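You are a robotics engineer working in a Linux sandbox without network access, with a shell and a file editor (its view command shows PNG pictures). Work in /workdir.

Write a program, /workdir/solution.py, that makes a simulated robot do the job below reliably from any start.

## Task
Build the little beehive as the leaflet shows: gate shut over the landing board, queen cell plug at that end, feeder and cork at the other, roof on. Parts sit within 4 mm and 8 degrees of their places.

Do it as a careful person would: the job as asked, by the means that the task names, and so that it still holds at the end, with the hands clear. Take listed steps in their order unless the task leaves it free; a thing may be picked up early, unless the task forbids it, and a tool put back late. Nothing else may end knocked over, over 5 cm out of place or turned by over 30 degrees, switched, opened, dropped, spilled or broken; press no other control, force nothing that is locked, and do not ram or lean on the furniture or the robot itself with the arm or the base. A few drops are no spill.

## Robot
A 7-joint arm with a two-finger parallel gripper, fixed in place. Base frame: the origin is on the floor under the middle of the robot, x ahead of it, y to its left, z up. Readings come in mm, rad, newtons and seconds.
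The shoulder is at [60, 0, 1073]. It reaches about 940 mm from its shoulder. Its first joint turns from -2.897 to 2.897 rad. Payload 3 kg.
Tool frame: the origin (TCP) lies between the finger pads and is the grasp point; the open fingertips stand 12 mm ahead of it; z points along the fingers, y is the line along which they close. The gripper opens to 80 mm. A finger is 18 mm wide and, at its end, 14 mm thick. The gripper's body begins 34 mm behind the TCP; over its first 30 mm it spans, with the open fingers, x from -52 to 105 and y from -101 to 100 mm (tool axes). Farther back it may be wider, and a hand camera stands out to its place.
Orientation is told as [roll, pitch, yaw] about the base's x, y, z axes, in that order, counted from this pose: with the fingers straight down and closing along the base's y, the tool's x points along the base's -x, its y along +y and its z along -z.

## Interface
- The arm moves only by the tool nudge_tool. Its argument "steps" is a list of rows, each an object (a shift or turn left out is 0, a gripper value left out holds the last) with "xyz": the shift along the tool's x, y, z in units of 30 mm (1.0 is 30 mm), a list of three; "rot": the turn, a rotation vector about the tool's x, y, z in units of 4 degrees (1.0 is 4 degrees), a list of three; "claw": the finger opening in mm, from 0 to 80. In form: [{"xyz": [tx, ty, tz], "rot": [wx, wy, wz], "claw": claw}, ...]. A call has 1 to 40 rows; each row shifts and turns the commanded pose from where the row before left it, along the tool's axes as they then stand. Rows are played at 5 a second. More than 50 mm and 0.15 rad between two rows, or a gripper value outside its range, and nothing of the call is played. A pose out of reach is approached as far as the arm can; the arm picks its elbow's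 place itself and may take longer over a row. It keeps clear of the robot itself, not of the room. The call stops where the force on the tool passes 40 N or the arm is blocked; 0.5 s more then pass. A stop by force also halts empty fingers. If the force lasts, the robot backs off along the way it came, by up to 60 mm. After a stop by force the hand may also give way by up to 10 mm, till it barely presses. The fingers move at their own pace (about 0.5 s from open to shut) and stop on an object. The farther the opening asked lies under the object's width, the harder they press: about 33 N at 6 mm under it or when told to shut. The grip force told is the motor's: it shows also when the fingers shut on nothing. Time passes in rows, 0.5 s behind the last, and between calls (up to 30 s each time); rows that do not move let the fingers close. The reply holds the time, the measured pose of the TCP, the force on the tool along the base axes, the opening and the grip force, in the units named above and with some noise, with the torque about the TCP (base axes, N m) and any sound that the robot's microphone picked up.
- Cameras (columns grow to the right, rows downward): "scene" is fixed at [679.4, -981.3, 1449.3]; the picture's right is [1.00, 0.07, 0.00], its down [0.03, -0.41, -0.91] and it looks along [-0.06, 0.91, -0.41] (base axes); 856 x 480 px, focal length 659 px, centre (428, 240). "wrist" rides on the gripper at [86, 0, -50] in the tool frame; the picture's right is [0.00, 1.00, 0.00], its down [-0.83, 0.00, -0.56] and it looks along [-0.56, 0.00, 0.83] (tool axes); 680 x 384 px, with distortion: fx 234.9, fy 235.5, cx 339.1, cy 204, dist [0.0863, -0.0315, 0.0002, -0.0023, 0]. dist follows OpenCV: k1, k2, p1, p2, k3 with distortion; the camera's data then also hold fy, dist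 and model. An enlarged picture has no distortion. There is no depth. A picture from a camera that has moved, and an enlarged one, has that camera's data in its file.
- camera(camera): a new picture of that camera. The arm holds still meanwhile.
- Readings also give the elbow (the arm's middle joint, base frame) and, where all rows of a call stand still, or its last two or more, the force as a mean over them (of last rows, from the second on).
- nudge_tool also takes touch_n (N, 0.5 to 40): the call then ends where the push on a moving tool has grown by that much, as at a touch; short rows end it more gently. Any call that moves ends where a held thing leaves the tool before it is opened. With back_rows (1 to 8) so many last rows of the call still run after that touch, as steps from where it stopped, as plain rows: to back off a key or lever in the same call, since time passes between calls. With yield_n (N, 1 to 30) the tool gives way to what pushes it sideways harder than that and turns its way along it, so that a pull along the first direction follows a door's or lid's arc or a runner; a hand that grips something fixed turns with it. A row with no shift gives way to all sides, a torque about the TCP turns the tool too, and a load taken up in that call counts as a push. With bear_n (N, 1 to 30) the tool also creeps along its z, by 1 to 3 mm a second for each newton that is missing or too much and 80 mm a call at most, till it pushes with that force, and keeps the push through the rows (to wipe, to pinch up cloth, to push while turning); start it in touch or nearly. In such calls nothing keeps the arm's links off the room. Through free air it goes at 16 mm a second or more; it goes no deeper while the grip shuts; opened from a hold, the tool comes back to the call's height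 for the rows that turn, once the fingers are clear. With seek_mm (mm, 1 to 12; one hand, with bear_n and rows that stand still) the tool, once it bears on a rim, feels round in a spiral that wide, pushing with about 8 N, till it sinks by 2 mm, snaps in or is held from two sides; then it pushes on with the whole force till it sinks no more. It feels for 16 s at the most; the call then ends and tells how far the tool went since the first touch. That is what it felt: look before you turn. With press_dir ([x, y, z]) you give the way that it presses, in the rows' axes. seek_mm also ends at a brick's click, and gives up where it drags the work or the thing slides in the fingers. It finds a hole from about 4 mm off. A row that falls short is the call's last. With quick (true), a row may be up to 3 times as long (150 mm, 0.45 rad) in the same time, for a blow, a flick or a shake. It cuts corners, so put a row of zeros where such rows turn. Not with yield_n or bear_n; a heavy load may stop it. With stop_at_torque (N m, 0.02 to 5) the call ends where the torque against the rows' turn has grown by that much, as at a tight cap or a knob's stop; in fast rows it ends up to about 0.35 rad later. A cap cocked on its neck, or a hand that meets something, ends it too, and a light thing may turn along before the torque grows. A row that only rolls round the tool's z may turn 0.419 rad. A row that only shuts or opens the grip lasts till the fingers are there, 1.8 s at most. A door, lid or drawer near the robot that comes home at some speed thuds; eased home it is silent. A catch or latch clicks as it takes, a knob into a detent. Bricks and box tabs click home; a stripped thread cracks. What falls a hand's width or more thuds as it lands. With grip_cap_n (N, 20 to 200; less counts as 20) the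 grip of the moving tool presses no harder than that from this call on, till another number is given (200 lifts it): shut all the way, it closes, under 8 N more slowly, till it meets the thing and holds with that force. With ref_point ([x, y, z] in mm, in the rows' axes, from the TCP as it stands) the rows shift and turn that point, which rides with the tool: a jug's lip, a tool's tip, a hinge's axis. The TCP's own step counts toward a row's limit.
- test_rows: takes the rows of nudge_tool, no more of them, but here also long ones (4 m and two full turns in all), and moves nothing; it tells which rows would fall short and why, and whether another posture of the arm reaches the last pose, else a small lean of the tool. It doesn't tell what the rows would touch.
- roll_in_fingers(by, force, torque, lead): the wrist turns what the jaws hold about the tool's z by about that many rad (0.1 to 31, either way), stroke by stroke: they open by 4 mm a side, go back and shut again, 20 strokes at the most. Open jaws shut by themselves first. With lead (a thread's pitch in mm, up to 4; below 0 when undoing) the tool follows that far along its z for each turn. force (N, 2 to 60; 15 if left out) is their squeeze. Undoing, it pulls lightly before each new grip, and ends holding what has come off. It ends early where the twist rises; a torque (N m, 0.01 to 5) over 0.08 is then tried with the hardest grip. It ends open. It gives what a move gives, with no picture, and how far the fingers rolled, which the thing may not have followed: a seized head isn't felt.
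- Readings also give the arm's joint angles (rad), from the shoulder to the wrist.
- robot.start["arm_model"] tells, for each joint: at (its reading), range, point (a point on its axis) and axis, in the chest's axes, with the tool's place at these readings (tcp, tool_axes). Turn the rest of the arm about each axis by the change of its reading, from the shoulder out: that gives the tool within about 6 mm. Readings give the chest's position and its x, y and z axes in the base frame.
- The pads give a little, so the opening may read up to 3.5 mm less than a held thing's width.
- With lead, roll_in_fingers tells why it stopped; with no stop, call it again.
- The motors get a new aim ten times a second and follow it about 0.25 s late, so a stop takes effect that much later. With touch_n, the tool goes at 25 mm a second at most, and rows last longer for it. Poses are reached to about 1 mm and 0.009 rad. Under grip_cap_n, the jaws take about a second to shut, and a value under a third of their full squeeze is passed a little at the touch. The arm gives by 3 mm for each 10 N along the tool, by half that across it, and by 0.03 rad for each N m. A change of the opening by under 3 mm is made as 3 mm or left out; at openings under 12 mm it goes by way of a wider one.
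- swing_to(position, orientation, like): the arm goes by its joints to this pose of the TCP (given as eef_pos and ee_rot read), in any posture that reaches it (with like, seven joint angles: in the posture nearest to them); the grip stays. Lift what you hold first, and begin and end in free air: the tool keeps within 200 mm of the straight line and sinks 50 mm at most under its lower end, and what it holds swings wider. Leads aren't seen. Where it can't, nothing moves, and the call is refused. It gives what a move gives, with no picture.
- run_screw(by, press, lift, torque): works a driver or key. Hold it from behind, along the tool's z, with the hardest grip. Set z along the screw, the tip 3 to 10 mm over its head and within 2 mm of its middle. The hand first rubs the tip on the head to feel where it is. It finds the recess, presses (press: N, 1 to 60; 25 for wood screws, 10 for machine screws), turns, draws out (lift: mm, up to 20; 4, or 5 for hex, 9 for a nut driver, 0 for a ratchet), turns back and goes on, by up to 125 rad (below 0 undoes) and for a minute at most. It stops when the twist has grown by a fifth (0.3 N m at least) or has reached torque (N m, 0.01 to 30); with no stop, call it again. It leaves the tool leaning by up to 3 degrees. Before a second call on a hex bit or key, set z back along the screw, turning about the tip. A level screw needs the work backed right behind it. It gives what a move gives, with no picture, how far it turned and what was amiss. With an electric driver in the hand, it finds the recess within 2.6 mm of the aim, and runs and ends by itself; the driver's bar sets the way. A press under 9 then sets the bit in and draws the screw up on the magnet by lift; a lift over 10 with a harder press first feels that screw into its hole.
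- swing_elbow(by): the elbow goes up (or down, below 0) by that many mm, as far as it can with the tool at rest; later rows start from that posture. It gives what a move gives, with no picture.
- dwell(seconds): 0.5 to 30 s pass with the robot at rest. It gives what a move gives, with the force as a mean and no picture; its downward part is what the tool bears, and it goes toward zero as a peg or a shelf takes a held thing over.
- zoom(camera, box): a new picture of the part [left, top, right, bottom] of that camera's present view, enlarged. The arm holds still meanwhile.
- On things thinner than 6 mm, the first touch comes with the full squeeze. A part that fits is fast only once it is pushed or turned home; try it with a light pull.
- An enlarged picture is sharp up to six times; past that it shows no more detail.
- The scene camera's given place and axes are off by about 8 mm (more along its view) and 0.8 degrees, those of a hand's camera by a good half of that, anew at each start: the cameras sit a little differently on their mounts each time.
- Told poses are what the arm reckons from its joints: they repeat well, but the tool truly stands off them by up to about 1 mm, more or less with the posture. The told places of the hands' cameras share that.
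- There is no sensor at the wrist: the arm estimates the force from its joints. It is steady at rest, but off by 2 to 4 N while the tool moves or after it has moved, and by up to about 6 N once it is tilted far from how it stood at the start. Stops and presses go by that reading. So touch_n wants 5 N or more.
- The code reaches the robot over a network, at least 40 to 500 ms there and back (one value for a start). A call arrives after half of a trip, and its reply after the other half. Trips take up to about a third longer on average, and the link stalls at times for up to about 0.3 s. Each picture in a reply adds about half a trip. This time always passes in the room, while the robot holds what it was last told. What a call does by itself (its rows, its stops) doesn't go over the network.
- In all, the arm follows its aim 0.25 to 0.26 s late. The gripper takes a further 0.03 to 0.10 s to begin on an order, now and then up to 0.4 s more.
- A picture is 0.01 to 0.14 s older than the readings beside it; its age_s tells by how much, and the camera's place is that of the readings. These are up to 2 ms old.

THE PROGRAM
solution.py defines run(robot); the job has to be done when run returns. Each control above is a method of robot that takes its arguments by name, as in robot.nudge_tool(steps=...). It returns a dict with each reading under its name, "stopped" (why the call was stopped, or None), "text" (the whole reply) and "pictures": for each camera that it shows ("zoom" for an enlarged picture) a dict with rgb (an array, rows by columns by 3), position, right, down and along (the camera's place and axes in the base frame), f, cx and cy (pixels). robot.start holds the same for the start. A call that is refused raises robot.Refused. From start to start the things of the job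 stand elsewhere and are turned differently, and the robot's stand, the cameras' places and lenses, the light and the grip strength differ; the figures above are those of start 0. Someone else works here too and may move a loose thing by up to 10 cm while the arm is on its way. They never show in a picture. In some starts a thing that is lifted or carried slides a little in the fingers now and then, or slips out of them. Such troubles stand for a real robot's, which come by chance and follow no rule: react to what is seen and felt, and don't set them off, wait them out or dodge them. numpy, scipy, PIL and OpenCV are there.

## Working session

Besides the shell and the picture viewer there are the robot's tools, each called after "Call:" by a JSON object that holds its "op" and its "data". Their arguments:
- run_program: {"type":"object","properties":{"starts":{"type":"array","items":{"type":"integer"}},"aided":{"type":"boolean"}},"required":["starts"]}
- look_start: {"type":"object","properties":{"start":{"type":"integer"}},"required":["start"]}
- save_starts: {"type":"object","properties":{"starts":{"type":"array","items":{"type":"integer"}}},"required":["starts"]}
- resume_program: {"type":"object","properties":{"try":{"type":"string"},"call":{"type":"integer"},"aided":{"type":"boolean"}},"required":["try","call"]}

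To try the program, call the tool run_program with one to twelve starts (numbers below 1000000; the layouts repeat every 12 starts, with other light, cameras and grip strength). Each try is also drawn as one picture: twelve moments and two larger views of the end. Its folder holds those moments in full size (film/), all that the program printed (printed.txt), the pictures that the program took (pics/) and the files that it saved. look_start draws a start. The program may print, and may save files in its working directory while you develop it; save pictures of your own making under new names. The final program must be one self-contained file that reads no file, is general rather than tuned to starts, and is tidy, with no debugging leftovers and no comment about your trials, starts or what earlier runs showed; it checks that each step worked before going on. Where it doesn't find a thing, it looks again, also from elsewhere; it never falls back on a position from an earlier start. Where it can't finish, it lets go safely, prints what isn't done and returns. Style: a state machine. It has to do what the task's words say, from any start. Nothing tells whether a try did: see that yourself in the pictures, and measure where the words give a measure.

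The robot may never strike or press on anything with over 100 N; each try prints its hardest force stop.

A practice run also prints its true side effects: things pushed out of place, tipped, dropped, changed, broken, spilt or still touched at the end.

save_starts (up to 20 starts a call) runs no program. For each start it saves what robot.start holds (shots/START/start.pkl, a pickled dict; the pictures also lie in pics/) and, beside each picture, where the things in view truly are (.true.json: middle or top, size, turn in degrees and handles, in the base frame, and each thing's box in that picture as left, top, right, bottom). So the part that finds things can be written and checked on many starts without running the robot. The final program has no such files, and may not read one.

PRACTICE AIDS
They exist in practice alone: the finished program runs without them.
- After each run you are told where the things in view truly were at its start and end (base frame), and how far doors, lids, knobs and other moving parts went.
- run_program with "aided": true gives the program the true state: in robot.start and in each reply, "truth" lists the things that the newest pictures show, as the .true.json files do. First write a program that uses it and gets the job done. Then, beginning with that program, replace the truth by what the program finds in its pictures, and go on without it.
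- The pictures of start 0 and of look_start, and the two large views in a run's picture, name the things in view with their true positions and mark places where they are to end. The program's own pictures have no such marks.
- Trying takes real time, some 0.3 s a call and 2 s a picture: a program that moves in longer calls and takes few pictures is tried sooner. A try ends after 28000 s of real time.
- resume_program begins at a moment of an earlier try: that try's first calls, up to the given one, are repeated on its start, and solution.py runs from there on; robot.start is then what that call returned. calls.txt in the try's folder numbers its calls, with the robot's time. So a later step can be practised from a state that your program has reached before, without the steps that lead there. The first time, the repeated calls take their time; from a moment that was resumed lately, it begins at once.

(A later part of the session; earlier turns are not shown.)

```bash
cd /workdir && head -300 src/80_*
```

```text
# ---------------------------------------------------------------- the leaflet's steps


@dataclasses.dataclass
class Step:
    """A part and its place: on the hive, between its side walls, or on an earlier step's part.

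    Where the fingers have no room at that place, the part is let go a little aside.
    """
    name: str
    kind: str
    on: str
    place: np.ndarray
    berth: dict
    aside: np.ndarray = dataclasses.field(default_factory=shift)


WALL = dict(stops=(148, 132), tolerance=(0.55, 0.55))
HUNG = dict(stops=(110, 15), opening=3.4, room=-1.5, force=5)
LOOSE = dict(tolerance=(0.7, 0.7), opening=4.4, room=-0.5, force=5)
PEG = dict(stops=(50, 14), tolerance=(0.25, 0.25), force=8, seated=6.5)
STEPS = [
    Step("first side wall", "side", "hive", shift(66, 0, FLOOR_TOP) @ turn("z", 90), WALL),
    Step("second side wall", "side", "hive", shift(-66, 0, FLOOR_TOP) @ turn("z", 90), WALL),
    Step("entrance wall", "entrance", "hive", shift(0, -74, FLOOR_TOP), WALL),
    Step("blue wall", "blue", "hive", shift(0, 74, FLOOR_TOP), WALL),
    Step("gate", "gate", "entrance wall", shift(y=-8.65),
         dict(tolerance=(0.4, 1.2), drop=True, room=0.5, force=5, slant=-0.14),
         shift(0, -1.2, 85) @ turn("x", 3.7) @ shift(z=-85)),
    Step("first frame", "frame", "walls", shift(0, -45, 38), dict(LOOSE, stops=(100, 8)), shift(0, 14.5, 10)),
    Step("second frame", "frame", "walls", shift(0, -15, 38), HUNG),
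    Step("third frame", "frame", "walls", shift(0, 15, 38), HUNG),
    Step("feeder", "feeder", "walls", shift(0, 45, 38), dict(LOOSE, stops=(95, 8), drop=True, slant=0.08),
         shift(0, -11, 17.5)),
    Step("first cover", "cover", "walls", shift(0, -29.9, 116), dict(LOOSE, stops=(55, 8), drop=True),
         shift(0, 17, 4.5)),
    Step("second cover", "cover", "walls", shift(0, 29.3, 116), dict(LOOSE, stops=(40, 8), drop=True),
         shift(0, 0.6, 23) @ turn("x", 14)),
    Step("queen cell plug", "plug", "first cover", shift(z=16), PEG),
    Step("cork", "cork", "second cover", shift(z=16), PEG),
    Step("roof", "roof", "hive", shift(z=131), dict(stops=(45,), tolerance=(0.8, 0.8))),
]

# How parts are apt to come to rest short of their places.
HITCHES = {
    "gate": [shift(z=height) for height in (10, 20, 30, 40)],
    "first frame": [shift(0, 14.5, 10)],
    "feeder": [shift(0, -11, 10)],
    "first cover": [shift(y=17)],
    "second cover": [shift(0, y + 28 * side, 8) @ turn("x", -18 * side) @ shift(0, -28 * side, -8)
                     for y, side in ((-4, 1), (3, -1))],
    "queen cell plug": [shift(z=height) for height in (4, 9)],
    "cork": [shift(z=height) for height in (4, 9)],
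}

IN_HAND = spread(1.0, 0.35, 1.0, 0.35, 1.2, 0.35)
SLID_IN_HAND = spread(6, 0.4, 6, 0.4, 8, 0.4)
SEARCH_PATTERN = [(0, 0), (0.7, 0), (-0.7, 0), (0, 0.7), (0, -0.7), (1.3, 0), (-1.3, 0), (0, 1.3), (0, -1.3)]
MOST_SETBACKS, MOST_MOVES = 8, 18


def misplacement(body, pose, goal):
    """How far the body's middle is from where the goal has it, and by how many degrees it is turned."""
    offset = apply(inv(goal) @ pose, body.shape.middle) - body.shape.middle
    if SYMMETRY.get(body.kind) is ALL_ROUND:
        return offset, angle_between(pose[:3, 2], goal[:3, 2])
    return offset, min(apart(pose, goal @ turn("z", yaw))[1] for yaw in SYMMETRY.get(body.kind, (0, 180)))


class Builder:
    """The state machine.  Each state is a method that returns the next one."""

    def __init__(self, robot):
        self.scene = Scene(robot)
        self.arm, self.planner = self.scene.arm, Planner(self.scene)
        self.built = {}
        self.step = self.part = self.hold = self.grip = self.home = self.berth = self.once_released = None
        self.pull = self.shunt = None
        self.hand_views = []
        self.setbacks = self.moves = 0

    def run(self):
        """Whatever goes wrong in a state is told and leads to recovery, or at last to giving up."""
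        state = self.survey
        while state and self.setbacks <= MOST_SETBACKS + 3:
            try:
                log("STATE", state.__name__, self.step and self.step.name)
                state = state()
            except Exception as trouble:
                log("SETBACK", __import__("traceback").format_exc() * (type(trouble) is not Setback), trouble)
                print(f"{type(trouble).__name__}: {trouble}")
                self.setbacks += 1
                state = self.recover
        if state:
            self.give_up()

    # -- where things belong

    @property
    def hive(self):
        return self.scene.one("hive")

    def seat(self, step):
        """The body that the step's part goes onto, and the part's pose in that body's frame."""
        if step.on == "walls":
            first, second = (apply(inv(self.hive.pose) @ self.built[name].pose, 95 * UP)
                             for name in ("first side wall", "second side wall"))
            return self.hive, shift(*(first + second)[:2] / 2) @ turn("z", heading(first - second)) @ step.place
        return self.built.get(step.on, self.hive), step.place

    def berths(self):
        """Where the part may be let go.  The gate's foot is led along its wall into the rails, where it slides home."""
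        step, part = self.step, self.part
        anchor, place = self.seat(step)
        upright = (part.pose[2, 2] > 0.9) if not part.held else (abs(part.pose[2, 2]) > 0.93)
        if part.kind == "gate":
            place = inv(self.hive.pose) @ anchor.pose @ place @ step.aside
            return [Berth(self.hive, raised(place, height), (135 - height, 61 - height), price=height, **step.berth)
                    for height in (45, 46.3, 47.5)]
        if part.kind in PEGS and not upright:
            berth = Berth(anchor, raised(place, 4.5), (45, 24), (0.35, 0.35), drop=True, opening=6, room=1)
            return berth.turns(range(0, 360, 15))
        return Berth(anchor, place @ step.aside, **step.berth).turns(SYMMETRY.get(part.kind, (0, 180)))

    # -- states

    def survey(self):
        self.scene.survey()
        return self.choose

    def choose(self):
        """Takes the leaflet's next step and the nearest loose part for it."""
        checkpoint(self)
        self.step = next((step for step in STEPS if step.name not in self.built), None)
        self.part, self.setbacks, self.moves = None, 0, 0
        self.planner.mishaps.clear()
        return self.locate if self.step else self.finish

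    def locate(self):
        """Makes sure that a part for the step is known; one that may lie in many ways gets a close look."""
        scene, kind = self.scene, self.step.kind
        if self.part is None:
            loose = [body for body in scene.every(kind) if body not in self.built.values()]
            if not loose:
                scene.take_stock(scene.sweep(turned=-6 if self.setbacks % 2 else 4))
                raise Setback(f"the {self.step.name} was not in sight")
            self.part = min(loose, key=self.effort)
        if kind in ("gate", *PEGS):
            self.sight(self.part, scene.views_of(self.part, None, 200, 35))
        if kind in PEGS and self.part.pose[2, 2] < -0.9:
            spun = [self.part.pose @ turn("z", yaw) for yaw in ALL_ROUND]
            costs = [min(self.planner.pick_cost(self.part, pose, hold) for hold in HOLDS[kind]) for pose in spun]
            self.part.pose = spun[np.argmin(costs)]
        return self.plan

    def effort(self, body):
        """Orders loose parts of one kind: first those that can be gripped, then the upright, then the nearer."""
        blocked = all(self.planner.pick_cost(body, body.pose, hold) == np.inf for hold in HOLDS[body.kind])
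        return blocked, body.pose[2, 2] < 0.9, np.linalg.norm(body.middle - self.arm.shoulder)

    def plan(self):
        """Chooses the part's next move: a usual grip if there is one, else a drag, a rescue or a shift of the hive."""
        planner, part, berths = self.planner, self.part, self.berths()
        self.count_move()
        route = planner.route(part, berths)
        if route:
            self.once_released = self.check if route[1].anchor else self.locate
        else:
            servable = functools.partial(planner.servable, part, berths)
            self.shunt = None if servable() else planner.haul(servable)
            if self.shunt:
                return self.haul
            self.pull = planner.pull(part, berths)
            if part.kind in PEGS or not (self.pull or part.kind in WALLS):
                route, self.once_released = planner.rescue(part), self.recover
                log("  RESCUE", route and route[0].width)
        if route:
            self.hold, self.berth = route
            log("  route hold", six(self.hold.approach), "tool polar", self.arm.polar(self.part.pose @ self.hold.approach),
                "berth", self.berth.anchor and self.berth.anchor.kind, self.arm.polar(self.berth.pose @ self.hold.pose))
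            return self.grasp
        if self.pull:
            return self.drag
        if part not in self.hive.riders and not planner.picks(part, HOLDS[part.kind]):
            self.shunt = planner.haul(lambda: bool(planner.picks(part, HOLDS[part.kind])))
        if not self.shunt:
            raise Setback(f"there is no grip on the {self.step.name}")
        return self.haul

    def count_move(self):
        self.moves += 1
        if self.moves > MOST_MOVES:
            raise Setback(f"the {self.step.name} does not get to its place")

    def sight(self, body, views, distance=3, angle=3):
        """Fits a resting body to new pictures, as it rested before or as it may have tilted."""
        before, lean = body.pose, LEANS.get(body.kind, 0.1)
        if body.kind not in RACKED:
            body.put(self.scene.rested(body))
        fit_either(body, views, self.scene.bodies, spread(distance, distance, 0.4, *[min(lean, 0.7)] * 2, angle),
                   spread(distance, distance, 2.5, *[max(lean, 2)] * 2, angle), 0.18)
        merit = merit_of(body, views, self.scene.bodies)
        log("  sight", body.kind, round(merit, 2), six(inv(before) @ body.pose))
        overlay(views[-1], self.scene.bodies, "sight_" + body.kind)
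        if merit < (FOUND - 0.12 if body.kind in PEGS and len(views) == 1 else FOUND):
            body.put(before)
            body.lost = True
            raise Setback(f"the {body.kind} is not where it was")
        sunk = self.scene.table - apply(body.pose, body.shape.points)[:, 2].min()
        if body.kind in PEGS and body.pose[2, 2] > 0.98:
            sunk = self.scene.rested(body)[2, 3] - body.pose[2, 3]
        body.put(raised(body.pose, max(0, sunk)))

    def grasp(self):
        """Looks at the part once more from just above it, grips it and lifts it."""
        scene, arm, part, hold = self.scene, self.arm, self.part, self.hold
        arm.fingers(hold.opening)
        scene.travel(standoff(part.pose @ hold.approach))
        for _ in range(3):
            before = part.pose
            self.sight(part, [scene.shoot(part)])
            if max(apart(before, part.pose)) < 3:
                break
            if self.planner.pick_cost(part, part.pose, hold) == np.inf:
                return self.plan
            arm.go(standoff(part.pose @ hold.approach), rest=1)
        tool = part.pose @ hold.approach
        arm.go(standoff(tool, 28))
        if not arm.feel(tool, 8, 25):
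            arm.move(standoff(tool))
            self.planner.mishaps[hold] += 1
            raise Setback(f"the fingers met something at the {self.step.name}")
        arm.fingers(0)
        log("  gap", arm.gap, "squeeze", arm.squeeze)
        if arm.squeeze < 5 or not -4.5 < arm.gap - hold.width < 2.5:
            arm.fingers(hold.opening)
            arm.move(standoff(tool))
            self.planner.mishaps[hold] += 1
            raise Setback(f"the fingers missed the {self.step.name}")
        if part in self.hive.riders:
            self.hive.riders.remove(part)
        else:
            self.home = Berth(None, part.pose, (35,), (0.7, 0.7), opening=hold.opening - hold.width, room=1, force=5)
        self.grip = part.pose = inv(hold.pose)
        self.hand_views = []
        part.held = True
        aside = self.planner.way_out(tool)
        if aside.any():
            log("  way out", aside)
            arm.feel(shift(*aside + 2 * UP) @ tool, 8)
        arm.go(raised(arm.aim, 35), speed=60, rest=1)
        self.still_held()
        self.sight_in_hand(scene.shoot(part, margin=30))
        part.pose, self.hand_views = self.grip, []
        return self.carry

    def still_held(self):
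        if self.arm.gap < max(self.hold.width - 6, 1.5):
            self.part.pose, self.part.held = self.arm.pose @ self.part.pose, False
            raise Setback(f"the {self.step.name} slipped out of the fingers")

    def tool_for(self, height, offset=(0, 0)):
        return self.berth.over(height) @ shift(*offset) @ inv(self.part.pose)

    def carry(self):
        """Takes the part over its berth; it comes down to the hive only if that is still in its place."""
        scene, tool = self.scene, self.tool_for(self.berth.stops[0])
        self.still_held()
        if self.berth.anchor and self.part.kind != "roof":
            scene.travel(self.arm.within_reach(scene.lifted(tool, CRUISE - 6), 4))
            self.still_held()
            scene.confirm(self.hive, [scene.shoot(self.hive)])
        scene.travel(self.tool_for(self.berth.stops[0]))
        return self.insert

    def sight_in_hand(self, view):
        """Fits the held part to the picture, as it was gripped or as it may have slid since."""
        part, bodies = self.part, self.scene.bodies
        part.pose = self.grip
        if fit_either(part, [view], bodies, IN_HAND, SLID_IN_HAND):
            log("  SLID")
            self.grip, self.hand_views = part.pose, []
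        if part.kind not in PEGS and edge_share(part, [view], bodies) < 0.42:
            self.find_swung(view)
        self.hand_views = self.hand_views[:2] + [view]
        settle({part: IN_HAND}, self.hand_views, bodies)
        log("  in hand %.2f" % edge_share(part, [view], bodies), six(part.pose @ self.hold.pose))

    def find_swung(self, view):
        """Finds a held part that has swung far round in the fingers; it is a setback if its berth no longer suits."""
        part, hold, found = self.part, self.hold, [(FOUND, self.part.pose)]
        pads = [(-7, 0, FINGERTIP - 2), (7, 0, FINGERTIP - 2), (0, 0, 0)]
        for angle, depth in itertools.product(range(-90, 91, 10), (0, 10, 20)):
            part.pose = turn("y", angle) @ shift(z=depth) @ inv(hold.pose)
            share = fit(part, [view], self.scene.bodies, SLID_IN_HAND)
            if part.shape.distance(apply(inv(part.pose), pads)).min() < hold.width / 2:
                found.append((share, part.pose))
        self.grip = part.pose = max(found, key=lambda pair: pair[0])[1]
        self.hand_views = []
```

```bash
cd /workdir && tail -n +301 src/80_*; cat mk mkfinal dryall; cat dev/devtail.py
```

```text
        log("  SWUNG", round(max(share for share, _ in found), 2), six(part.pose @ hold.pose))
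        swung = Hold(inv(part.pose), hold.width, hold.width)
        if len(found) > 1 and self.planner.place_cost(part, self.berth, swung) == np.inf:
            raise Setback(f"the {self.step.name} has swung round in the fingers")

    def line_up(self, height, offset):
        """Brings the held part over its berth, by pictures that show both."""
        scene, part, berth = self.scene, self.part, self.berth
        for share in (1, 0.8, 0.6, 0.6, 0.6):
            goal = blend(self.arm.aim, self.tool_for(height, offset), share)
            guard = dict(touch_n=15) if goal[2, 3] < self.arm.aim[2, 3] - 10 else {}
            self.arm.go(goal, speed=25 if guard else 90, rest=1, **guard)
            self.still_held()
            mouth = Body(part.kind, raised(berth.pose, berth.stops[-1] - 10))
            view = scene.shoot(part, mouth, margin=30)
            last = height == berth.stops[-1]
            if not (last and berth.anchor and part.kind == "gate"):
                self.sight_in_hand(view)
            if berth.anchor and part.kind != "roof" and view.pose[2, 3] > berth.pose[2, 3] + 15:
                fit(berth.anchor, [view], scene.bodies, on_table(1.5, 0.7))
                log("  anchor %.2f" % edge_share(berth.anchor, [view], scene.bodies), six(berth.anchor.pose)[[0, 1, 5]])
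            error = inv(self.tool_for(height, offset) @ part.pose) @ view.tool @ part.pose
            points = part.shape.points
            if berth.anchor:
                points = points[points[:, 2] < part.shape.low[2] + 5]
            miss = abs(apply(error, points) - points)[:, :2].max(0)
            log("  line", round(height), "miss", miss, six(error))
            overlay(view, scene.bodies, "line_" + part.kind)
            if (miss < np.minimum(np.multiply(berth.tolerance, 1 if last else 4), 2)).all():
                return

    def insert(self):
        """Lines the part up and feels its way down; where it catches, tries again a little to the side."""
        arm, berth = self.arm, self.berth
        for height in berth.stops[:-1]:
            self.line_up(height, (0, 0))
        for offset in SEARCH_PATTERN if berth.anchor else berth.search:
            self.line_up(berth.stops[-1], offset)
            start = arm.aim
            end = raised(start, self.tool_for(0 if berth.drop else -3)[2, 3] - start[2, 3])
            for force in (berth.force, berth.force + 5):
                arm.feel(end, force, 25)
                self.still_held()
                height = arm.pose[2, 3] - self.tool_for(0)[2, 3]
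                log("  down", offset, "height %.1f" % height, FORCE[0])
                if height < berth.seated:
                    return self.release
                if height > berth.stops[-1] - 8:
                    break
            arm.go(start, speed=60)
        if berth.anchor:
            self.planner.mishaps[self.hold] += 1
        else:
            self.planner.uneven.append(berth.pose)
        raise Setback(f"the {self.step.name} does not go in")

    def release(self):
        arm, part, berth = self.arm, self.part, self.berth
        arm.fingers(self.hold.width + berth.opening)
        part.pose, part.held = berth.pose, False
        if berth.anchor:
            self.hive.riders.append(part)
        arm.go(raised(arm.aim, 25), speed=50)
        arm.go(self.arm.within_reach(raised(arm.aim, 45), 4), rest=1)
        return self.once_released

    def measure(self):
        """Looks at the part on the hive from two sides; tells how far it is from its place."""
        scene, part = self.scene, self.part
        released = inv(self.hive.pose) @ part.pose
        anchor, place = self.seat(self.step)
        part.pose = anchor.pose @ place
        small = part.shape.radius < 40
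        views = scene.views_of(part, None, 200 if small else 240, 75 if small else 55, 8)
        scene.confirm(self.hive, views)
        anchor, place = self.seat(self.step)
        goal, results = anchor.pose @ place, []
        for guess in (goal, self.hive.pose @ released, *(goal @ hitch for hitch in HITCHES.get(self.step.name, ()))):
            for doubt, handicap in ((spread(1.5, 1.5, 1.5, 0.3, 0.3, 1), 0), (spread(2, 2, 3, 3, 3, 2), 0.07)):
                part.pose = guess
                fit(part, views, scene.bodies, doubt)
                overlap = -1.5 - separation(part.shape, part.pose, self.hive.shape, self.hive.pose, -1.5)
                merit = merit_of(part, views, scene.bodies) + 0.03 * (guess is goal) - handicap - 0.15 * overlap
                results.append((merit, part.pose))
        merit, part.pose = max(results, key=lambda result: result[0])
        offset, angle = misplacement(part, part.pose, goal)
        log("  measure", np.round([m for m, _ in results], 2), offset, round(angle, 1))
        overlay(views[0], scene.bodies, "check0_" + part.kind)
        overlay(views[-1], scene.bodies, "check1_" + part.kind)
        if merit < 0.5:
            self.hive.riders.remove(part)
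            raise Setback(f"the {self.step.name} is not at its place")
        return offset, angle

    def check(self):
        """Accepts the step, or chooses how to set the part right."""
        offset, angle = self.measure()
        leeway = 1.25 if self.moves > 2 else 1
        if np.linalg.norm([*offset[:2], max(offset[2], 0)]) < 2.9 * leeway and angle < 5 * leeway:
            self.built[self.step.name] = self.part
            return self.choose
        self.count_move()
        if self.step.on == "walls" and np.linalg.norm(offset) < 30:
            sticks_out = abs(offset[0]) > max(2, *abs(offset[1:])) and self.part.kind != "cover"
            return self.centre if sticks_out else self.shove
        if np.linalg.norm(offset[:2]) < 4 and angle < 8 and self.part.kind in ("gate", *PEGS):
            return self.press
        return self.locate

    def push(self, goal, start, end, tips, opening):
        """Lowers the fingertips to the height at the start and pushes on to the end, both in the goal's frame."""
        scene, arm = self.scene, self.arm
        spots = start, end, end + 4 * unit(start - end)
        tools = [[goal @ shift(*spot, tips + FINGERTIP) @ turn("z", yaw) @ DOWN for spot in spots] for yaw in ACROSS]
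        start, end, back = min(tools, key=lambda poses: self.planner.strain(poses[0]))
        arm.fingers(opening)
        scene.travel(raised(start, 50))
        if scene.confirm(self.hive, [scene.shoot(self.hive)]):
            return self.check
        arm.go(raised(start, 22))
        if arm.feel(start, 6, 25):
            arm.feel(end, 10, 12)
            log("  shoved", FORCE[0], six(inv(end) @ arm.pose))
            arm.move(back, speed=30)
        arm.go(raised(arm.aim, 60))
        return self.check

    def shove(self):
        """Pushes a part along the side walls, with the sides of the open fingers, until it is home."""
        part, (anchor, place) = self.part, self.seat(self.step)
        relative = inv(anchor.pose @ place) @ part.pose
        points, way = apply(relative, part.shape.cloud), -np.sign(apply(relative, part.shape.middle)[1])
        tips = (135.5 if self.step.name == "second cover" else 126) - place[2, 3]
        points = points[(points[:, 2] > tips) & (abs(points[:, 0]) < 45)]
        if not len(points):
            return self.locate
        start, end = (points[:, 1] * way).min() - 13, (part.shape.points[:, 1] * way).min() - 8.3
        return self.push(anchor.pose @ place, np.array([0, way * start]), np.array([0, way * end]), tips, 44)

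    def centre(self):
        """Pushes a hanging part, by the ear that sticks out of the side wall, to the hive's middle."""
        anchor, place = self.seat(self.step)
        offset = apply(inv(anchor.pose @ place) @ self.part.pose, self.part.shape.middle)[0]
        end = np.array([np.sign(offset) * 86.0, 0])
        return self.push(anchor.pose @ place, end + (offset + 4 * np.sign(offset), 0), end, 76, 0)

    def press(self):
        """Presses a part home with the shut fingers."""
        scene, arm, part = self.scene, self.arm, self.part
        anchor, place = self.seat(self.step)
        top = 0, -11 if part.kind == "gate" else 0, part.shape.high[2]
        point, end = apply(part.pose, top), apply(anchor.pose @ place, top)
        yaws = ACROSS if part.kind == "gate" else ALL_ROUND
        tools = [shift(*point + FINGERTIP * UP) @ turn("z", heading(self.hive.pose[:3, 0]) + yaw) @ DOWN
                 for yaw in yaws]
        rooms = [scene.room_for(hand_shape(0), raised(pose, -8), [part]) for pose in tools]
        tool = tools[np.argmin([self.planner.strain(pose) - room / 5 for pose, room in zip(tools, rooms)])]
        arm.fingers(0)
        scene.travel(raised(tool, 45))
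        arm.go(raised(tool, 6))
        arm.feel(raised(tool, end[2] - point[2] - 12), 10 if part.kind == "gate" else min(15 + 8 * self.moves, 39), 15)
        log("  pressed", FORCE[0], six(inv(tool) @ arm.pose))
        arm.go(raised(tool, 60))
        return self.check

    def drag(self):
        """Draws the part, if it is out of reach or hemmed in, or else a neighbour over the table by its top."""
        scene, arm, (part, tool, stroke) = self.scene, self.arm, self.pull
        log("  drag", part.kind, arm.polar(tool), stroke)
        arm.fingers(0)
        scene.travel(standoff(tool, 40))
        before = part.pose
        self.sight(part, [scene.shoot(part)])
        if max(apart(before, part.pose)) > 8:
            return self.plan
        arm.go(raised(tool, 8))
        arm.move(raised(tool, -10), speed=4, touch_n=6)
        arm.move(raised(arm.aim, -1.5), speed=2.5)
        down, touched = (inv(arm.aim)[:3, :3] @ -UP).tolist(), arm.pose
        way = [arm.aim] * 4 + divide(arm.aim, [shift(*stroke) @ arm.aim], 6)
        arm.follow(way, bear_n=7 if part.kind in PEGS else 10, press_dir=down)
        arm.aim, stroke = arm.pose, (arm.pose - touched)[:3, 3] * (1, 1, 0)
        arm.move(raised(arm.aim, 20))
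        arm.move(standoff(arm.aim, 50))
        part.pose = shift(*stroke * (0.5 if part.kind in PEGS else 0.85)) @ part.pose
        self.sight(part, scene.views_of(part, (0,), 240, 40), 10, 5)
        log("  dragged", (part.pose - before)[:3, 3], six(inv(before) @ part.pose)[3:])
        return self.plan

    def haul(self):
        """Slides the hive, if it is out of reach or in the way, over the table by one of its posts."""
        scene, arm, hive, (hold, stroke) = self.scene, self.arm, self.hive, self.shunt
        log("  haul", six(hold.pose), stroke)
        arm.fingers(hold.opening)
        scene.travel(standoff(hive.pose @ hold.pose))
        if scene.confirm(hive, [scene.shoot(hive)]):
            return self.plan
        tool = hive.pose @ hold.pose
        arm.go(standoff(tool, 28))
        if arm.feel(tool, 8, 25):
            arm.fingers(0)
            arm.move(shift(*stroke + UP) @ tool, speed=15, touch_n=25)
            log("  hauled", arm.gap, FORCE[0], (arm.pose - tool)[:3, 3])
            arm.fingers(hold.opening)
            hive.put(shift(*(arm.pose - tool)[:2, 3]) @ hive.pose)
        arm.go(raised(arm.aim, 70), speed=60)
        scene.confirm(hive, scene.views_of(hive, (-40, 40), 280))
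        return self.locate

    def recover(self):
        """Sets a held part down, gets the hand clear and finds the hive and the part anew."""
        scene, arm, part = self.scene, self.arm, self.part
        if scene.load:
            self.still_held()
            arm.move(arm.within_reach(scene.lifted(arm.aim, CRUISE), 4), speed=60)
            self.berth, self.once_released = self.planner.refuge(part, self.hold.width, self.home), self.recover
            return self.carry if self.berth else self.put_back
        arm.move(arm.within_reach(scene.lifted(arm.aim, CRUISE), 4), speed=100)
        if self.setbacks > MOST_SETBACKS:
            return self.give_up
        if abs(arm.joints[2]) > 1:
            arm.move(scene.lifted(arm.aim, CRUISE + 170))
            arm.untwine()
        if not self.step:
            return self.survey
        if fit(self.hive, scene.views_of(self.hive, (0,), 300), scene.bodies, on_table(3, 1.5)) < STILL_THERE:
            scene.refind(self.hive)
        if part in self.hive.riders:
            return self.check
        for body in [body for body in scene.bodies if body.lost] or [part] * bool(part):
            scene.refind(body)
            log("  refound", body.kind, body.middle.round(), "up", body.pose[2, :3])
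        self.part = None
        return self.locate

    def put_back(self):
        """Takes a part that sits askew in the fingers back to where it came from."""
        self.scene.travel(self.arm.within_reach(self.scene.lifted(self.home.pose @ self.hold.pose, 80), 4))
        self.let_go()
        return self.recover

    def let_go(self):
        """Lowers the held part until it touches and opens the fingers there."""
        arm, part = self.arm, self.part
        arm.feel(raised(arm.aim, -self.scene.lowest(arm.aim) - 3), 5, 25)
        arm.fingers(self.hold.width + 10)
        part.pose, part.held = arm.pose @ part.pose, False

    def finish(self):
        self.arm.move(self.arm.within_reach(self.scene.lifted(self.arm.aim, CRUISE + 80)))
        print("The hive is built.")

    def give_up(self):
        """Gets the hand free and tells what is not done."""
        with contextlib.suppress(self.arm.robot.Refused):
            if self.scene.load:
                self.let_go()
            self.arm.move(raised(self.arm.aim, 100), speed=60)
        print("Not done:", ", ".join(step.name for step in STEPS if step.name not in self.built))


def run(robot):
    Builder(robot).run()
#!/bin/sh
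# ./mk "dict(steps=4,setbacks=1,ck='/workdir/runs/x/ck33.pkl')"
cd /workdir; (cat src/*.py dev/devtail.py; echo "DEV=${1:-dict()}") > solution.py; python3 -m py_compile solution.py && wc -l solution.py
#!/usr/bin/env python3
# src/*.py without the dev calls -> solution.py (or the path given)
import ast, glob, re, sys, py_compile, collections
src = "\n\n\n".join(open(f).read().strip("\n") for f in sorted(glob.glob("/workdir/src/*.py"))) + "\n"
lines, drop = src.split("\n"), set()
for node in ast.walk(ast.parse(src)):
    if isinstance(node, ast.Expr) and isinstance(node.value, ast.Call) and getattr(node.value.func, "id", "") in ("log", "overlay", "checkpoint"):
        drop |= set(range(node.lineno - 1, node.end_lineno))
out = "\n".join(l for k, l in enumerate(lines) if k not in drop)
out = re.sub(r"\n{4,}", "\n\n\n", out)
out = re.sub(r"\n+(# -{20,} .*)\n", r"\n\n\n\1\n", out)
path = sys.argv[1] if len(sys.argv) > 1 else "/workdir/solution.py"
open(path, "w").write(out)
py_compile.compile(path, doraise=True)
tree = ast.parse(out)
# checks: undefined names, unused names, unused locals
import builtins
top = set(dir(builtins))
for n in ast.walk(tree):
    if isinstance(n, (ast.FunctionDef, ast.ClassDef)): top.add(n.name)
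    elif isinstance(n, ast.alias): top.add((n.asname or n.name).split(".")[0])
    elif isinstance(n, ast.Name) and isinstance(n.ctx, ast.Store): top.add(n.id)
    elif isinstance(n, ast.arg): top.add(n.arg)
    elif isinstance(n, ast.ExceptHandler) and n.name: top.add(n.name)
loads = collections.Counter([n.id for n in ast.walk(tree) if isinstance(n, ast.Name) and isinstance(n.ctx, ast.Load)] + [n.attr for n in ast.walk(tree) if isinstance(n, ast.Attribute) and isinstance(n.ctx, ast.Load)])
print("undefined:", {n.id for n in ast.walk(tree) if isinstance(n, ast.Name) and n.id not in top})
print("unused defs:", [n.name for n in ast.walk(tree) if isinstance(n, (ast.FunctionDef, ast.ClassDef)) and not loads[n.name] and not n.name.startswith("__")])
print("unused attrs:", {n.attr for n in ast.walk(tree) if isinstance(n, ast.Attribute) and isinstance(n.ctx, ast.Store) and not loads[n.attr]})
print("unused globals:", {n.id for s in tree.body if isinstance(s, ast.Assign) for n in ast.walk(s) if isinstance(n, ast.Name) and isinstance(n.ctx, ast.Store) and not loads[n.id]})
for f in ast.walk(tree):
    if isinstance(f, ast.FunctionDef):
        used = {n.id for n in ast.walk(f) if isinstance(n, ast.Name) and isinstance(n.ctx, ast.Load)}
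        idle = ({n.id for n in ast.walk(f) if isinstance(n, ast.Name) and isinstance(n.ctx, ast.Store)} | {a.arg for a in f.args.args}) - used - {"_"}
        if idle: print("unused in", f.name, idle)
ls = out.split("\n")
print(len(ls), "lines; longest", max(map(len, ls)), "; over 120:", sum(len(l) > 120 for l in ls))
#!/bin/sh
cd /workdir; export OMP_NUM_THREADS=1
(for n in 00 02 04 06 08 10; do python3 dev/dry.py dev/L2/ck10$n.pkl > /tmp/dry$n.txt 2>&1; done) &
for n in 01 03 05 07 09 11; do python3 dev/dry.py dev/L2/ck10$n.pkl > /tmp/dry$n.txt 2>&1; done; wait
for n in 00 01 02 03 04 05 06 07 08 09 10 11; do printf "$n:$(grep -c . /tmp/dry$n.txt) $(grep -E 'NO DRAG|MISSING|Error' /tmp/dry$n.txt) $(tail -1 /tmp/dry$n.txt | cut -c1-4) | "; done
# ---- dev instrumentation
import pickle as _pk, time as _time, os as _os
from PIL import Image as _Im
_LOG=open('log.txt','w');_T0=_time.time();_N=[0];FORCE=[0]
np.set_printoptions(precision=2,suppress=True,linewidth=200)
def log(*a):
    print('[%d %ds]'%(_N[0],_time.time()-_T0),*a,file=_LOG,flush=True)
class _Spy:
    def __init__(s,r): s.r=r;s.start=r.start;s.Refused=r.Refused;s.truth=r.start.get('truth')
    def __getattr__(s,n):
        f=getattr(s.r,n)
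        def g(**k):
            _N[0]+=1;rep=f(**k)
            if 'ft_force' in rep: FORCE[0]=np.array(rep['ft_force'])
            if rep.get('truth'): s.truth=rep['truth']
            if rep.get('stopped'): log('  stop:',rep['stopped'],np.round(rep['ft_force'],1))
            if n=='nudge_tool' and ('short' in rep['text'] or DEV.get('verbose')): log('  text:',rep['text'][:300].replace(chr(10),' | '))
            return rep
        return g
def six(T):
    u=untwist(T);return np.r_[u[:3],np.degrees(u[3:])]
def overlay(view,bodies,name,k=2):
    im=cv2.resize(np.clip(view.image,0,255).astype('u1'),None,fx=k,fy=k,interpolation=cv2.INTER_CUBIC)
    for b in bodies:
        if b.kind in('rack',): continue
        for u in Outline(b,view,bodies).spots(): cv2.circle(im,(int((u[0]+.5)*k),int((u[1]+.5)*k)),1,(255,0,255) if b.held else (0,255,255),-1)
    _Im.fromarray(im).save('v%03d_%s.jpg'%(_N[0],name),quality=88)
def checkpoint(b):
    sc=b.scene;c=sc.camera;ix=sc.bodies.index
    _pk.dump(dict(bodies=[(x.kind,x.pose,[ix(r) for r in x.riders]) for x in sc.bodies],built={k:ix(v) for k,v in b.built.items()},table=sc.table,bearing=sc.bearing,outposts=sc.outposts,ground=sc.ground,
        error=c.error,seat=c.seat,tone=c.table_tone,lens={k:(v if k!='rgb' else np.zeros(v.shape,'u1')) for k,v in c.lens.items()},shoulder=b.arm.shoulder),open('ck%d.pkl'%(_N[0]+_BASE[0]),'wb'))
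    log('CHECKPOINT',_N[0]+_BASE[0],len(b.built),'table %.1f'%sc.table)
_BASE=[0]
def restore(robot,path):
    d=_pk.load(open(path,'rb'));_BASE[0]=int(path.split('ck')[-1][:-4])
    rep=robot.dwell(seconds=.5);st=dict(robot.start);st.update(rep)
    st['pictures']=dict(wrist=d['lens'],scene=dict(position=[0,0,2000.],along=[.1,0,-1.]));st['arm_model']=dict(point=[d['shoulder']-st['chest position']]);robot.start=st
    b=Builder(robot);sc=b.scene;c=sc.camera
    sc.bodies=[Body(k if k!='rack' else 'cork',p if k!='rack' else shift(z=-999)) for k,p,_ in d['bodies']]
    for x,(_,_,r) in zip(sc.bodies,d['bodies']): x.riders=[sc.bodies[i] for i in r]
    b.built={k:sc.bodies[i] for k,i in d['built'].items()};sc.table=d['table'];sc.bearing=d['bearing'];sc.outposts=d['outposts'];sc.ground=d.get('ground',cv2.convexHull(np.float32(sc.outposts)))
    sc.bodies=[x for x in sc.bodies if x.pose[2,3]>0]
    c.error,c.seat,c.table_tone=d['error'],d['seat'],d['tone'];c.seats=[0]*20
    return b
def run(robot):
    robot=_Spy(robot)
    global MOST_SETBACKS
    MOST_SETBACKS=DEV.get('setbacks',MOST_SETBACKS)
    if DEV.get('steps'): del STEPS[DEV['steps']:]
    if DEV.get('ck'): b=restore(robot,DEV['ck']);b.survey=b.choose;b.run()
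    else: Builder(robot).run()
```

```bash
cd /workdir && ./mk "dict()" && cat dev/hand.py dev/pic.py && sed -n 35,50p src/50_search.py
```

```text
2648 solution.py
exec(open('/workdir/dev/sim.py').read())
import json
from PIL import Image
from pic import pic
def view_at(b,run,call,gap):
    f=pic(run,call);d=json.load(open(f[:-3]+'json'));d['rgb']=np.array(Image.open(f).convert('RGB'))
    return View(d,b.scene.camera,gap)
def last_ck(run,call):
    d=glob.glob('/workdir/runs/%s*'%run)[0]
    return max((f for f in glob.glob(d+'/ck*.pkl') if int(f.split('ck')[-1][:-4])<=call),key=lambda f:int(f.split('ck')[-1][:-4]))
import sys,glob
def pic(run,call):
    d=glob.glob('/workdir/runs/%s*'%run)[0]
    z=[int(l.split()[0]) for l in open(d+'/calls.txt') if 'zoom' in l]
    return sorted(glob.glob(d+'/pics/*_zoom.png'))[z.index(call)]
if __name__=='__main__': print(*[pic(sys.argv[1],int(c)) for c in sys.argv[2:]])


def paint_share(body, views, others):
    """How much of the body's skin has the right colour in the pictures."""
    found = []
    for view in views:
        pose = body.pose_in(view)
        points, normals = apply(pose, body.shape.skin), body.shape.normals @ pose[:3, :3].T
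        seen = (unit(view.pose[:3, 3] - points) * normals).sum(1) > 0.25
        seen[seen] = view.shows(points[seen], {body, *others})
        if seen.any():
            tones = tone(view.sample(view.project(points[seen])[0][None])[0]) - view.camera.table_tone
            tones[:, 2] += 0.5 * (1 - normals[seen, 2])
            found += [likeness(tones[body.shape.paints[seen] == paint], paint) for paint in set(body.shape.paints)]
    return float(np.concatenate(found).mean()) if found else 0.0
```

Call:
{"op": "run_program", "data": {"starts": [149,151,152,154]}}

```text
start 149: the program ran to its end; ended at 1187 s after 615 calls; force stops 0; side effects: none; picture: runs/038_start149/film.png
truly, at the start (base frame, mm): hive floor middle [471.0, 363.0, 816.0], turned -46.0 degrees; notched side wall middle [350.0, 477.0, 790.0], turned -45.0 degrees; notched side wall middle [400.0, 527.0, 790.0], turned -45.0 degrees; blue end wall middle [449.0, 576.0, 804.0], turned -45.0 degrees; entrance wall middle [286.0, 414.0, 804.0], turned -45.0 degrees; wax frame middle [177.0, 552.0, 782.0], turned -45.0 degrees; wax frame middle [223.0, 598.0, 782.0], turned -45.0 degrees; wax frame middle [269.0, 643.0, 782.0], turned -45.0 degrees; red feeder middle [381.0, 735.0, 782.0], turned -171.0 degrees; entrance gate middle [589.0, 206.0, 745.0], turned 115.0 degrees; cover board middle [630.0, 315.0, 748.0], turned 58.0 degrees; cover board middle [688.0, 156.0, 748.0], turned -45.0 degrees; queen cell plug middle [575.0, 85.0, 750.0], turned -136.0 degrees; cork stopper middle [661.0, 39.0, 773.0], turned -45.0 degrees; hive roof middle [905.0, 221.0, 766.0], turned 21.0 degrees
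truly, at the end (base frame, mm): hive floor middle [471.0, 362.0, 816.0], turned -46.0 degrees; notched side wall middle [528.0, 325.0, 814.0], turned -136.0 degrees; entrance wall middle [426.0, 318.0, 828.0], turned -46.0 degrees; entrance gate middle [417.0, 309.0, 809.0], turned -46.0 degrees; cover board middle [503.0, 393.0, 864.0], turned 134.0 degrees; cover board middle [460.0, 352.0, 864.0], turned -45.0 degrees; hive roof middle [483.0, 372.0, 897.0], turned 135.0 degrees; leaflet middle [678.0, 597.0, 873.0], turned -43.0 degrees
The hive is built.

start 151: the program ran to its end; ended at 2366 s after 878 calls; force stops 0; side effects: hive gate on the floor; picture: runs/038_start151/film.png
truly, at the start (base frame, mm): hive floor middle [576.0, 298.0, 816.0], turned -61.0 degrees; notched side wall middle [421.0, 407.0, 790.0], turned -45.0 degrees; notched side wall middle [470.0, 456.0, 790.0], turned -45.0 degrees; blue end wall middle [520.0, 506.0, 804.0], turned -45.0 degrees; entrance wall middle [357.0, 343.0, 804.0], turned -45.0 degrees; wax frame middle [247.0, 481.0, 782.0], turned -45.0 degrees; wax frame middle [293.0, 527.0, 782.0], turned -45.0 degrees; wax frame middle [339.0, 573.0, 782.0], turned -45.0 degrees; red feeder middle [420.0, 707.0, 782.0], turned -109.0 degrees; entrance gate middle [433.0, 188.0, 745.0], turned -115.0 degrees; cover board middle [708.0, 199.0, 748.0], turned 47.0 degrees; cover board middle [754.0, 49.0, 748.0], turned -58.0 degrees; queen cell plug middle [560.0, 97.0, 750.0], turned -119.0 degrees; cork stopper middle [732.0, -32.0, 773.0], turned -45.0 degrees; hive roof middle [907.0, 164.0, 766.0], turned 156.0 degrees
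truly, at the end (base frame, mm): hive floor middle [577.0, 297.0, 816.0], turned -61.0 degrees; notched side wall middle [622.0, 247.0, 814.0], turned 29.0 degrees; notched side wall middle [557.0, 363.0, 814.0], turned -151.0 degrees; blue end wall middle [654.0, 341.0, 828.0], turned -60.0 degrees; entrance wall middle [521.0, 265.0, 828.0], turned -60.0 degrees; wax frame middle [247.0, 481.0, 782.0], turned -45.0 degrees; wax frame middle [293.0, 527.0, 782.0], turned -45.0 degrees; wax frame middle [339.0, 573.0, 782.0], turned -45.0 degrees; red feeder middle [420.0, 707.0, 782.0], turned -109.0 degrees; cover board middle [708.0, 199.0, 748.0], turned 47.0 degrees; cover board middle [754.0, 49.0, 748.0], turned -58.0 degrees; queen cell plug middle [560.0, 97.0, 750.0], turned -119.0 degrees; cork stopper middle [732.0, -32.0, 773.0], turned -45.0 degrees; hive roof middle [907.0, 164.0, 766.0], turned 156.0 degrees; leaflet middle [763.0, 546.0, 873.0], turned -31.0 degrees
Setback: the arm did not arrive (stopped in row 4: the held thing left the tool; the commanded pose is now the measured one)
Setback: the blue wall slipped out of the fingers
Setback: the arm did not arrive (stopped in row 4: the held thing left the tool; the commanded pose is now the measured one)
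Setback: the gate slipped out of the fingers
Setback: the gate is not where it was
Setback: the gate is not where it was
Setback: the gate is not where it was
Setback: the gate is not where it was
Setback: the gate is not where it was
Setback: the gate is not where it was
Setback: there is no grip on the gate
Not done: gate, first frame, second frame, third frame, feeder, first cover, second cover, queen cell plug, cork, roof

start 152: the program ran to its end; ended at 893 s after 572 calls; force stops 0; side effects: none; picture: runs/038_start152/film.png
truly, at the start (base frame, mm): hive floor middle [663.0, 384.0, 816.0], turned -134.0 degrees; notched side wall middle [421.0, 407.0, 790.0], turned -45.0 degrees; notched side wall middle [470.0, 456.0, 790.0], turned -45.0 degrees; blue end wall middle [520.0, 506.0, 804.0], turned -45.0 degrees; entrance wall middle [357.0, 343.0, 804.0], turned -45.0 degrees; wax frame middle [247.0, 481.0, 782.0], turned -45.0 degrees; wax frame middle [293.0, 527.0, 782.0], turned -45.0 degrees; wax frame middle [339.0, 573.0, 782.0], turned -45.0 degrees; red feeder middle [419.0, 663.0, 782.0], turned 125.0 degrees; entrance gate middle [513.0, 227.0, 745.0], turned -40.0 degrees; cover board middle [706.0, 157.0, 748.0], turned 47.0 degrees; cover board middle [774.0, 11.0, 748.0], turned -49.0 degrees; queen cell plug middle [591.0, 157.0, 750.0], turned -166.0 degrees; cork stopper middle [732.0, -32.0, 773.0], turned -45.0 degrees; hive roof middle [928.0, 114.0, 766.0], turned -55.0 degrees
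truly, at the end (base frame, mm): hive floor middle [661.0, 384.0, 816.0], turned -134.0 degrees; notched side wall middle [626.0, 327.0, 814.0], turned -44.0 degrees; blue end wall middle [725.0, 322.0, 828.0], turned -134.0 degrees; entrance gate middle [607.0, 437.0, 809.0], turned -134.0 degrees; hive roof middle [671.0, 372.0, 897.0], turned -134.0 degrees; leaflet middle [856.0, 538.0, 873.0], turned -45.0 degrees
The hive is built.

start 154: the program ran to its end; ended at 3589 s after 1516 calls; force stops 0; side effects: none; picture: runs/038_start154/film.png
truly, at the start (base frame, mm): hive floor middle [618.0, 310.0, 816.0], turned -44.0 degrees; notched side wall middle [456.0, 442.0, 790.0], turned -45.0 degrees; notched side wall middle [506.0, 491.0, 790.0], turned -45.0 degrees; blue end wall middle [555.0, 541.0, 804.0], turned -45.0 degrees; entrance wall middle [392.0, 378.0, 804.0], turned -45.0 degrees; wax frame middle [283.0, 516.0, 782.0], turned -45.0 degrees; wax frame middle [329.0, 562.0, 782.0], turned -45.0 degrees; wax frame middle [375.0, 608.0, 782.0], turned -45.0 degrees; red feeder middle [543.0, 712.0, 782.0], turned -143.0 degrees; entrance gate middle [511.0, 184.0, 745.0], turned -64.0 degrees; cover board middle [765.0, 247.0, 748.0], turned 48.0 degrees; cover board middle [799.0, 79.0, 748.0], turned -45.0 degrees; queen cell plug middle [645.0, 98.0, 750.0], turned 123.0 degrees; cork stopper middle [767.0, 4.0, 773.0], turned -45.0 degrees; hive roof middle [922.0, 180.0, 766.0], turned 47.0 degrees
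truly, at the end (base frame, mm): hive floor middle [617.0, 308.0, 816.0], turned -45.0 degrees; notched side wall middle [675.0, 272.0, 814.0], turned -135.0 degrees; entrance wall middle [573.0, 263.0, 828.0], turned -45.0 degrees; entrance gate middle [564.0, 255.0, 809.0], turned -45.0 degrees; cover board middle [648.0, 339.0, 864.0], turned 135.0 degrees; cover board middle [607.0, 296.0, 864.0], turned -45.0 degrees; hive roof middle [628.0, 318.0, 897.0], turned 136.0 degrees; leaflet middle [884.0, 548.0, 873.0], turned -48.0 degrees
Setback: the gate is not where it was
Setback: the gate is not in sight
Setback: the gate is not in sight
Setback: the gate is not in sight
Setback: the gate is not in sight
Setback: the gate is not in sight
Setback: the gate is not in sight
The hive is built.
```

```bash
cd /workdir; grep -nE "SETBACK|refind|refound|route|RESCUE|drag|sight gate|SLID|SWUNG|gap|down|way out" runs/038_start151/log.txt | sed -n 12,120p | cut -c1-210
```

```text
135:[138 284s] SETBACK  the arm did not arrive (stopped in row 4: the held thing left the tool; the commanded pose is now the measured one)
137:[138 284s] SETBACK  the blue wall slipped out of the fingers
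143:[160 328s]   refind blue [515. 510. 803.] (1.16, array([515., 510., 803.]), array([-0., -0.,  1.]))
144:[160 328s]   refound blue [515. 510. 803.] up [-0. -0.  1.]
147:[161 333s]   route hold [  0.    0.  111.9   0.  180.    0. ] tool polar [ 48.24 683.34 851.17  -0.    -0.    86.74] berth hive [ 29.83 684.85 875.63   0.    -0.    89.77]
150:[167 340s]   gap 11.2 squeeze 34.2
163:[177 364s]   down (0, 0) height 0.3 [-0.7  0.6 -1.3]
171:[190 380s]   sight gate 1.17 [-0.63 -2.05 -0.84 -0.63 -0.01  1.64]
173:[191 384s]   route hold [  0.     2.    68.    78.39  78.39 -62.91] tool polar [ 28.91 405.45 760.77  -0.01   0.03 126.87] berth None [  5.64 689.3  775.57   0.     0.   106.28]
175:[194 389s]   sight gate 1.04 [-0.61  0.79 -0.41  2.34  0.06 -1.58]
176:[197 392s]   gap 35.3 squeeze 34.0
181:[200 396s] SETBACK  the arm did not arrive (stopped in row 4: the held thing left the tool; the commanded pose is now the measured one)
183:[200 396s] SETBACK  the gate slipped out of the fingers
185:[220 457s]   refind gate [496.  92. 759.] (np.float64(0.41), array([490.,  97., 757.]), array([-0.96, -0.27,  0.  ]))
186:[230 500s]   refind gate [584. 152. 772.] (np.float64(0.41), array([514.,  99., 749.]), array([ 0.83,  0.55, -0.01]))
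187:[239 538s]   refind gate [186. 356. 752.] (np.float64(0.31), array([253., 326., 756.]), array([1.  , 0.05, 0.02]))
192:[269 640s]   refind gate [772. 403. 765.] (0.18, array([736., 332., 784.]), array([ 0.  , -0.05,  1.  ]))
197:[281 676s]   refind gate [536. 487. 794.] (np.float64(0.53), array([605., 561., 820.]), array([-0.67, -0.74, -0.03]))
198:[291 712s]   refind gate [912. 268. 793.] (np.float64(0.69), array([940., 263., 758.]), array([ 1.  , -0.07, -0.  ]))
199:[291 713s]   refound gate [940. 263. 758.] up [ 1.   -0.07 -0.  ]
201:[296 724s]   sight gate 0.51 [ 0.9  -3.54 -0.71 -0.14 -0.43 -0.14]
202:[296 724s] SETBACK  the gate is not where it was
204:[309 750s]   refind gate [940. 263. 758.] (np.float64(0.73), array([967., 252., 758.]), array([ 0.99, -0.15, -0.  ]))
205:[325 807s]   refind gate [795. 385. 768.] (0.22, array([739., 351., 787.]), array([-0.03, -0.05,  1.  ]))
206:[335 840s]   refind gate [928. 263. 786.] (np.float64(0.69), array([956., 256., 758.]), array([ 0.99, -0.1 , -0.01]))
209:[346 879s]   refind gate [819. 220. 770.] (0.36, array([791., 263., 751.]), array([-0.83,  0.56, -0.01]))
216:[377 981s]   refind gate [524. 497. 791.] (0.24, array([583., 490., 785.]), array([ 0.01, -0.04,  1.  ]))
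217:[387 1020s]   refind gate [803. 221. 795.] (0.34, array([788., 267., 752.]), array([-0.85,  0.52, -0.  ]))
222:[399 1056s]   refind gate [733.  19. 772.] (np.float64(0.5), array([818.,  77., 778.]), array([0.81, 0.58, 0.03]))
223:[399 1056s]   refound gate [967. 252. 758.] up [ 0.99 -0.15 -0.  ]
227:[405 1066s]   sight gate 0.36 [-0.54 -3.31  1.89  0.08 -0.26 -0.85]
228:[405 1066s] SETBACK  the gate is not where it was
232:[419 1092s]   refind gate [967. 252. 758.] (np.float64(0.72), array([971., 251., 759.]), array([ 0.98, -0.2 , -0.  ]))
233:[435 1143s]   refind gate [769. 401. 766.] (0.18, array([751., 341., 785.]), array([ 0.02, -0.03,  1.  ]))
238:[465 1228s]   refind gate [925. 276. 754.] (np.float64(0.52), array([915., 252., 753.]), array([-0.39,  0.92, -0.  ]))
239:[475 1265s]   refind gate [619. 139. 780.] (np.float64(0.38), array([667., 197., 786.]), array([ 0.95, -0.25,  0.2 ]))
240:[485 1303s]   refind gate [808. 246. 786.] (np.float64(0.5), array([838., 252., 787.]), array([ 1.,  0., -0.]))
241:[485 1303s]   refound gate [971. 251. 759.] up [ 0.98 -0.2  -0.  ]
243:[490 1316s]   sight gate 0.57 [-0.02 -1.55 -1.76 -0.09  0.36 -0.79]
244:[490 1316s] SETBACK  the gate is not where it was
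246:[503 1345s]   refind gate [971. 251. 759.] (np.float64(0.72), array([967., 253., 759.]), array([ 0.98, -0.2 , -0.01]))
247:[519 1407s]   refind gate [904. 266. 786.] (np.float64(0.68), array([918., 273., 758.]), array([ 1.  , -0.06, -0.  ]))
248:[529 1440s]   refind gate [814. 359. 780.] (0.16, array([739., 299., 784.]), array([-0.01,  0.02,  1.  ]))
255:[560 1530s]   refind gate [560. 526. 768.] (0.26, array([581., 508., 785.]), array([-0.05,  0.01,  1.  ]))
260:[572 1569s]   refind gate [811. 228. 787.] (np.float64(0.5), array([842., 249., 792.]), array([ 0.97, -0.24, -0.02]))
263:[583 1607s]   refind gate [634. 122. 784.] (np.float64(0.31), array([684.,  68., 780.]), array([-0.87,  0.31, -0.38]))
264:[583 1607s]   refound gate [967. 253. 759.] up [ 0.98 -0.2  -0.01]
266:[588 1620s]   sight gate 0.6 [-0.91 -1.93 -3.33 -0.01  0.59 -0.37]
267:[588 1620s] SETBACK  the gate is not where it was
269:[601 1647s]   refind gate [967. 253. 759.] (np.float64(0.76), array([971., 251., 759.]), array([ 0.98, -0.19, -0.  ]))
270:[617 1702s]   refind gate [774. 398. 767.] (0.21, array([737., 334., 788.]), array([-0.03, -0.01,  1.  ]))
271:[627 1735s]   refind gate [895. 266. 800.] (np.float64(0.71), array([935., 265., 759.]), array([ 1.  , -0.08,  0.  ]))
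272:[637 1771s]   refind gate [825. 234. 780.] (np.float64(0.47), array([838., 251., 788.]), array([ 1.  , -0.05,  0.01]))
277:[667 1866s]   refind gate [573. 526. 760.] (0.28, array([626., 474., 784.]), array([-0.02,  0.05,  1.  ]))
278:[677 1900s]   refind gate [816. 387. 754.] (0.19, array([754., 338., 786.]), array([-0.03,  0.02,  1.  ]))
283:[688 1933s]   refind gate [527. 496. 789.] (0.27, array([568., 504., 787.]), array([ 0.04, -0.04,  1.  ]))
284:[688 1933s]   refound gate [971. 251. 759.] up [ 0.98 -0.19 -0.  ]
286:[693 1944s]   sight gate 0.44 [-0.77 -3.79  0.09  0.01  0.28 -0.89]
287:[693 1944s] SETBACK  the gate is not where it was
291:[707 1975s]   refind gate [971. 251. 759.] (np.float64(0.66), array([968., 235., 784.]), array([ 0.73, -0.68, -0.  ]))
294:[724 2035s]   refind gate [813. 410. 772.] (0.21, array([735., 327., 783.]), array([-0.01,  0.04,  1.  ]))
297:[753 2123s]   refind gate [804. 393. 756.] (0.21, array([762., 328., 786.]), array([ 0.05, -0.06,  1.  ]))
300:[763 2155s]   refind gate [526. 498. 803.] (np.float64(0.61), array([604., 562., 821.]), array([-0.7 , -0.72, -0.02]))
305:[775 2195s]   refind gate [788. 154. 777.] (np.float64(0.42), array([834., 107., 773.]), array([ 0.05, -1.  ,  0.01]))
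306:[775 2195s]   refound gate [968. 235. 784.] up [ 0.73 -0.68 -0.  ]
308:[780 2208s]   sight gate 0.5 [-0.41  0.22 -0.07  0.21  0.04 -1.15]
309:[780 2208s] SETBACK  the gate is not where it was
311:[793 2239s]   refind gate [968. 235. 784.] (np.float64(0.7), array([972., 250., 761.]), array([ 0.97, -0.23,  0.  ]))
312:[809 2302s]   refind gate [957. 242. 787.] (np.float64(0.72), array([983., 245., 760.]), array([ 0.98, -0.19,  0.  ]))
313:[819 2338s]   refind gate [798. 408. 784.] (0.19, array([749., 345., 786.]), array([ 0.05, -0.01,  1.  ]))
320:[850 2431s]   refind gate [558. 522. 773.] (0.26, array([603., 490., 785.]), array([-0.06, -0.01,  1.  ]))
323:[861 2466s]   refind gate [802. 386. 764.] (0.25, array([748., 332., 786.]), array([-0.07, -0.19,  0.98]))
324:[871 2503s]   refind gate [954. 270. 761.] (np.float64(0.69), array([938., 265., 758.]), array([ 0.99, -0.12, -0.  ]))
325:[871 2503s]   refound gate [983. 245. 760.] up [ 0.98 -0.19  0.  ]
327:[876 2515s]   sight gate 0.63 [ 2.66  0.47 -1.42  0.08 -1.02 -2.77]
329:[876 2517s]   RESCUE None
330:[876 2518s] SETBACK  there is no grip on the gate
```

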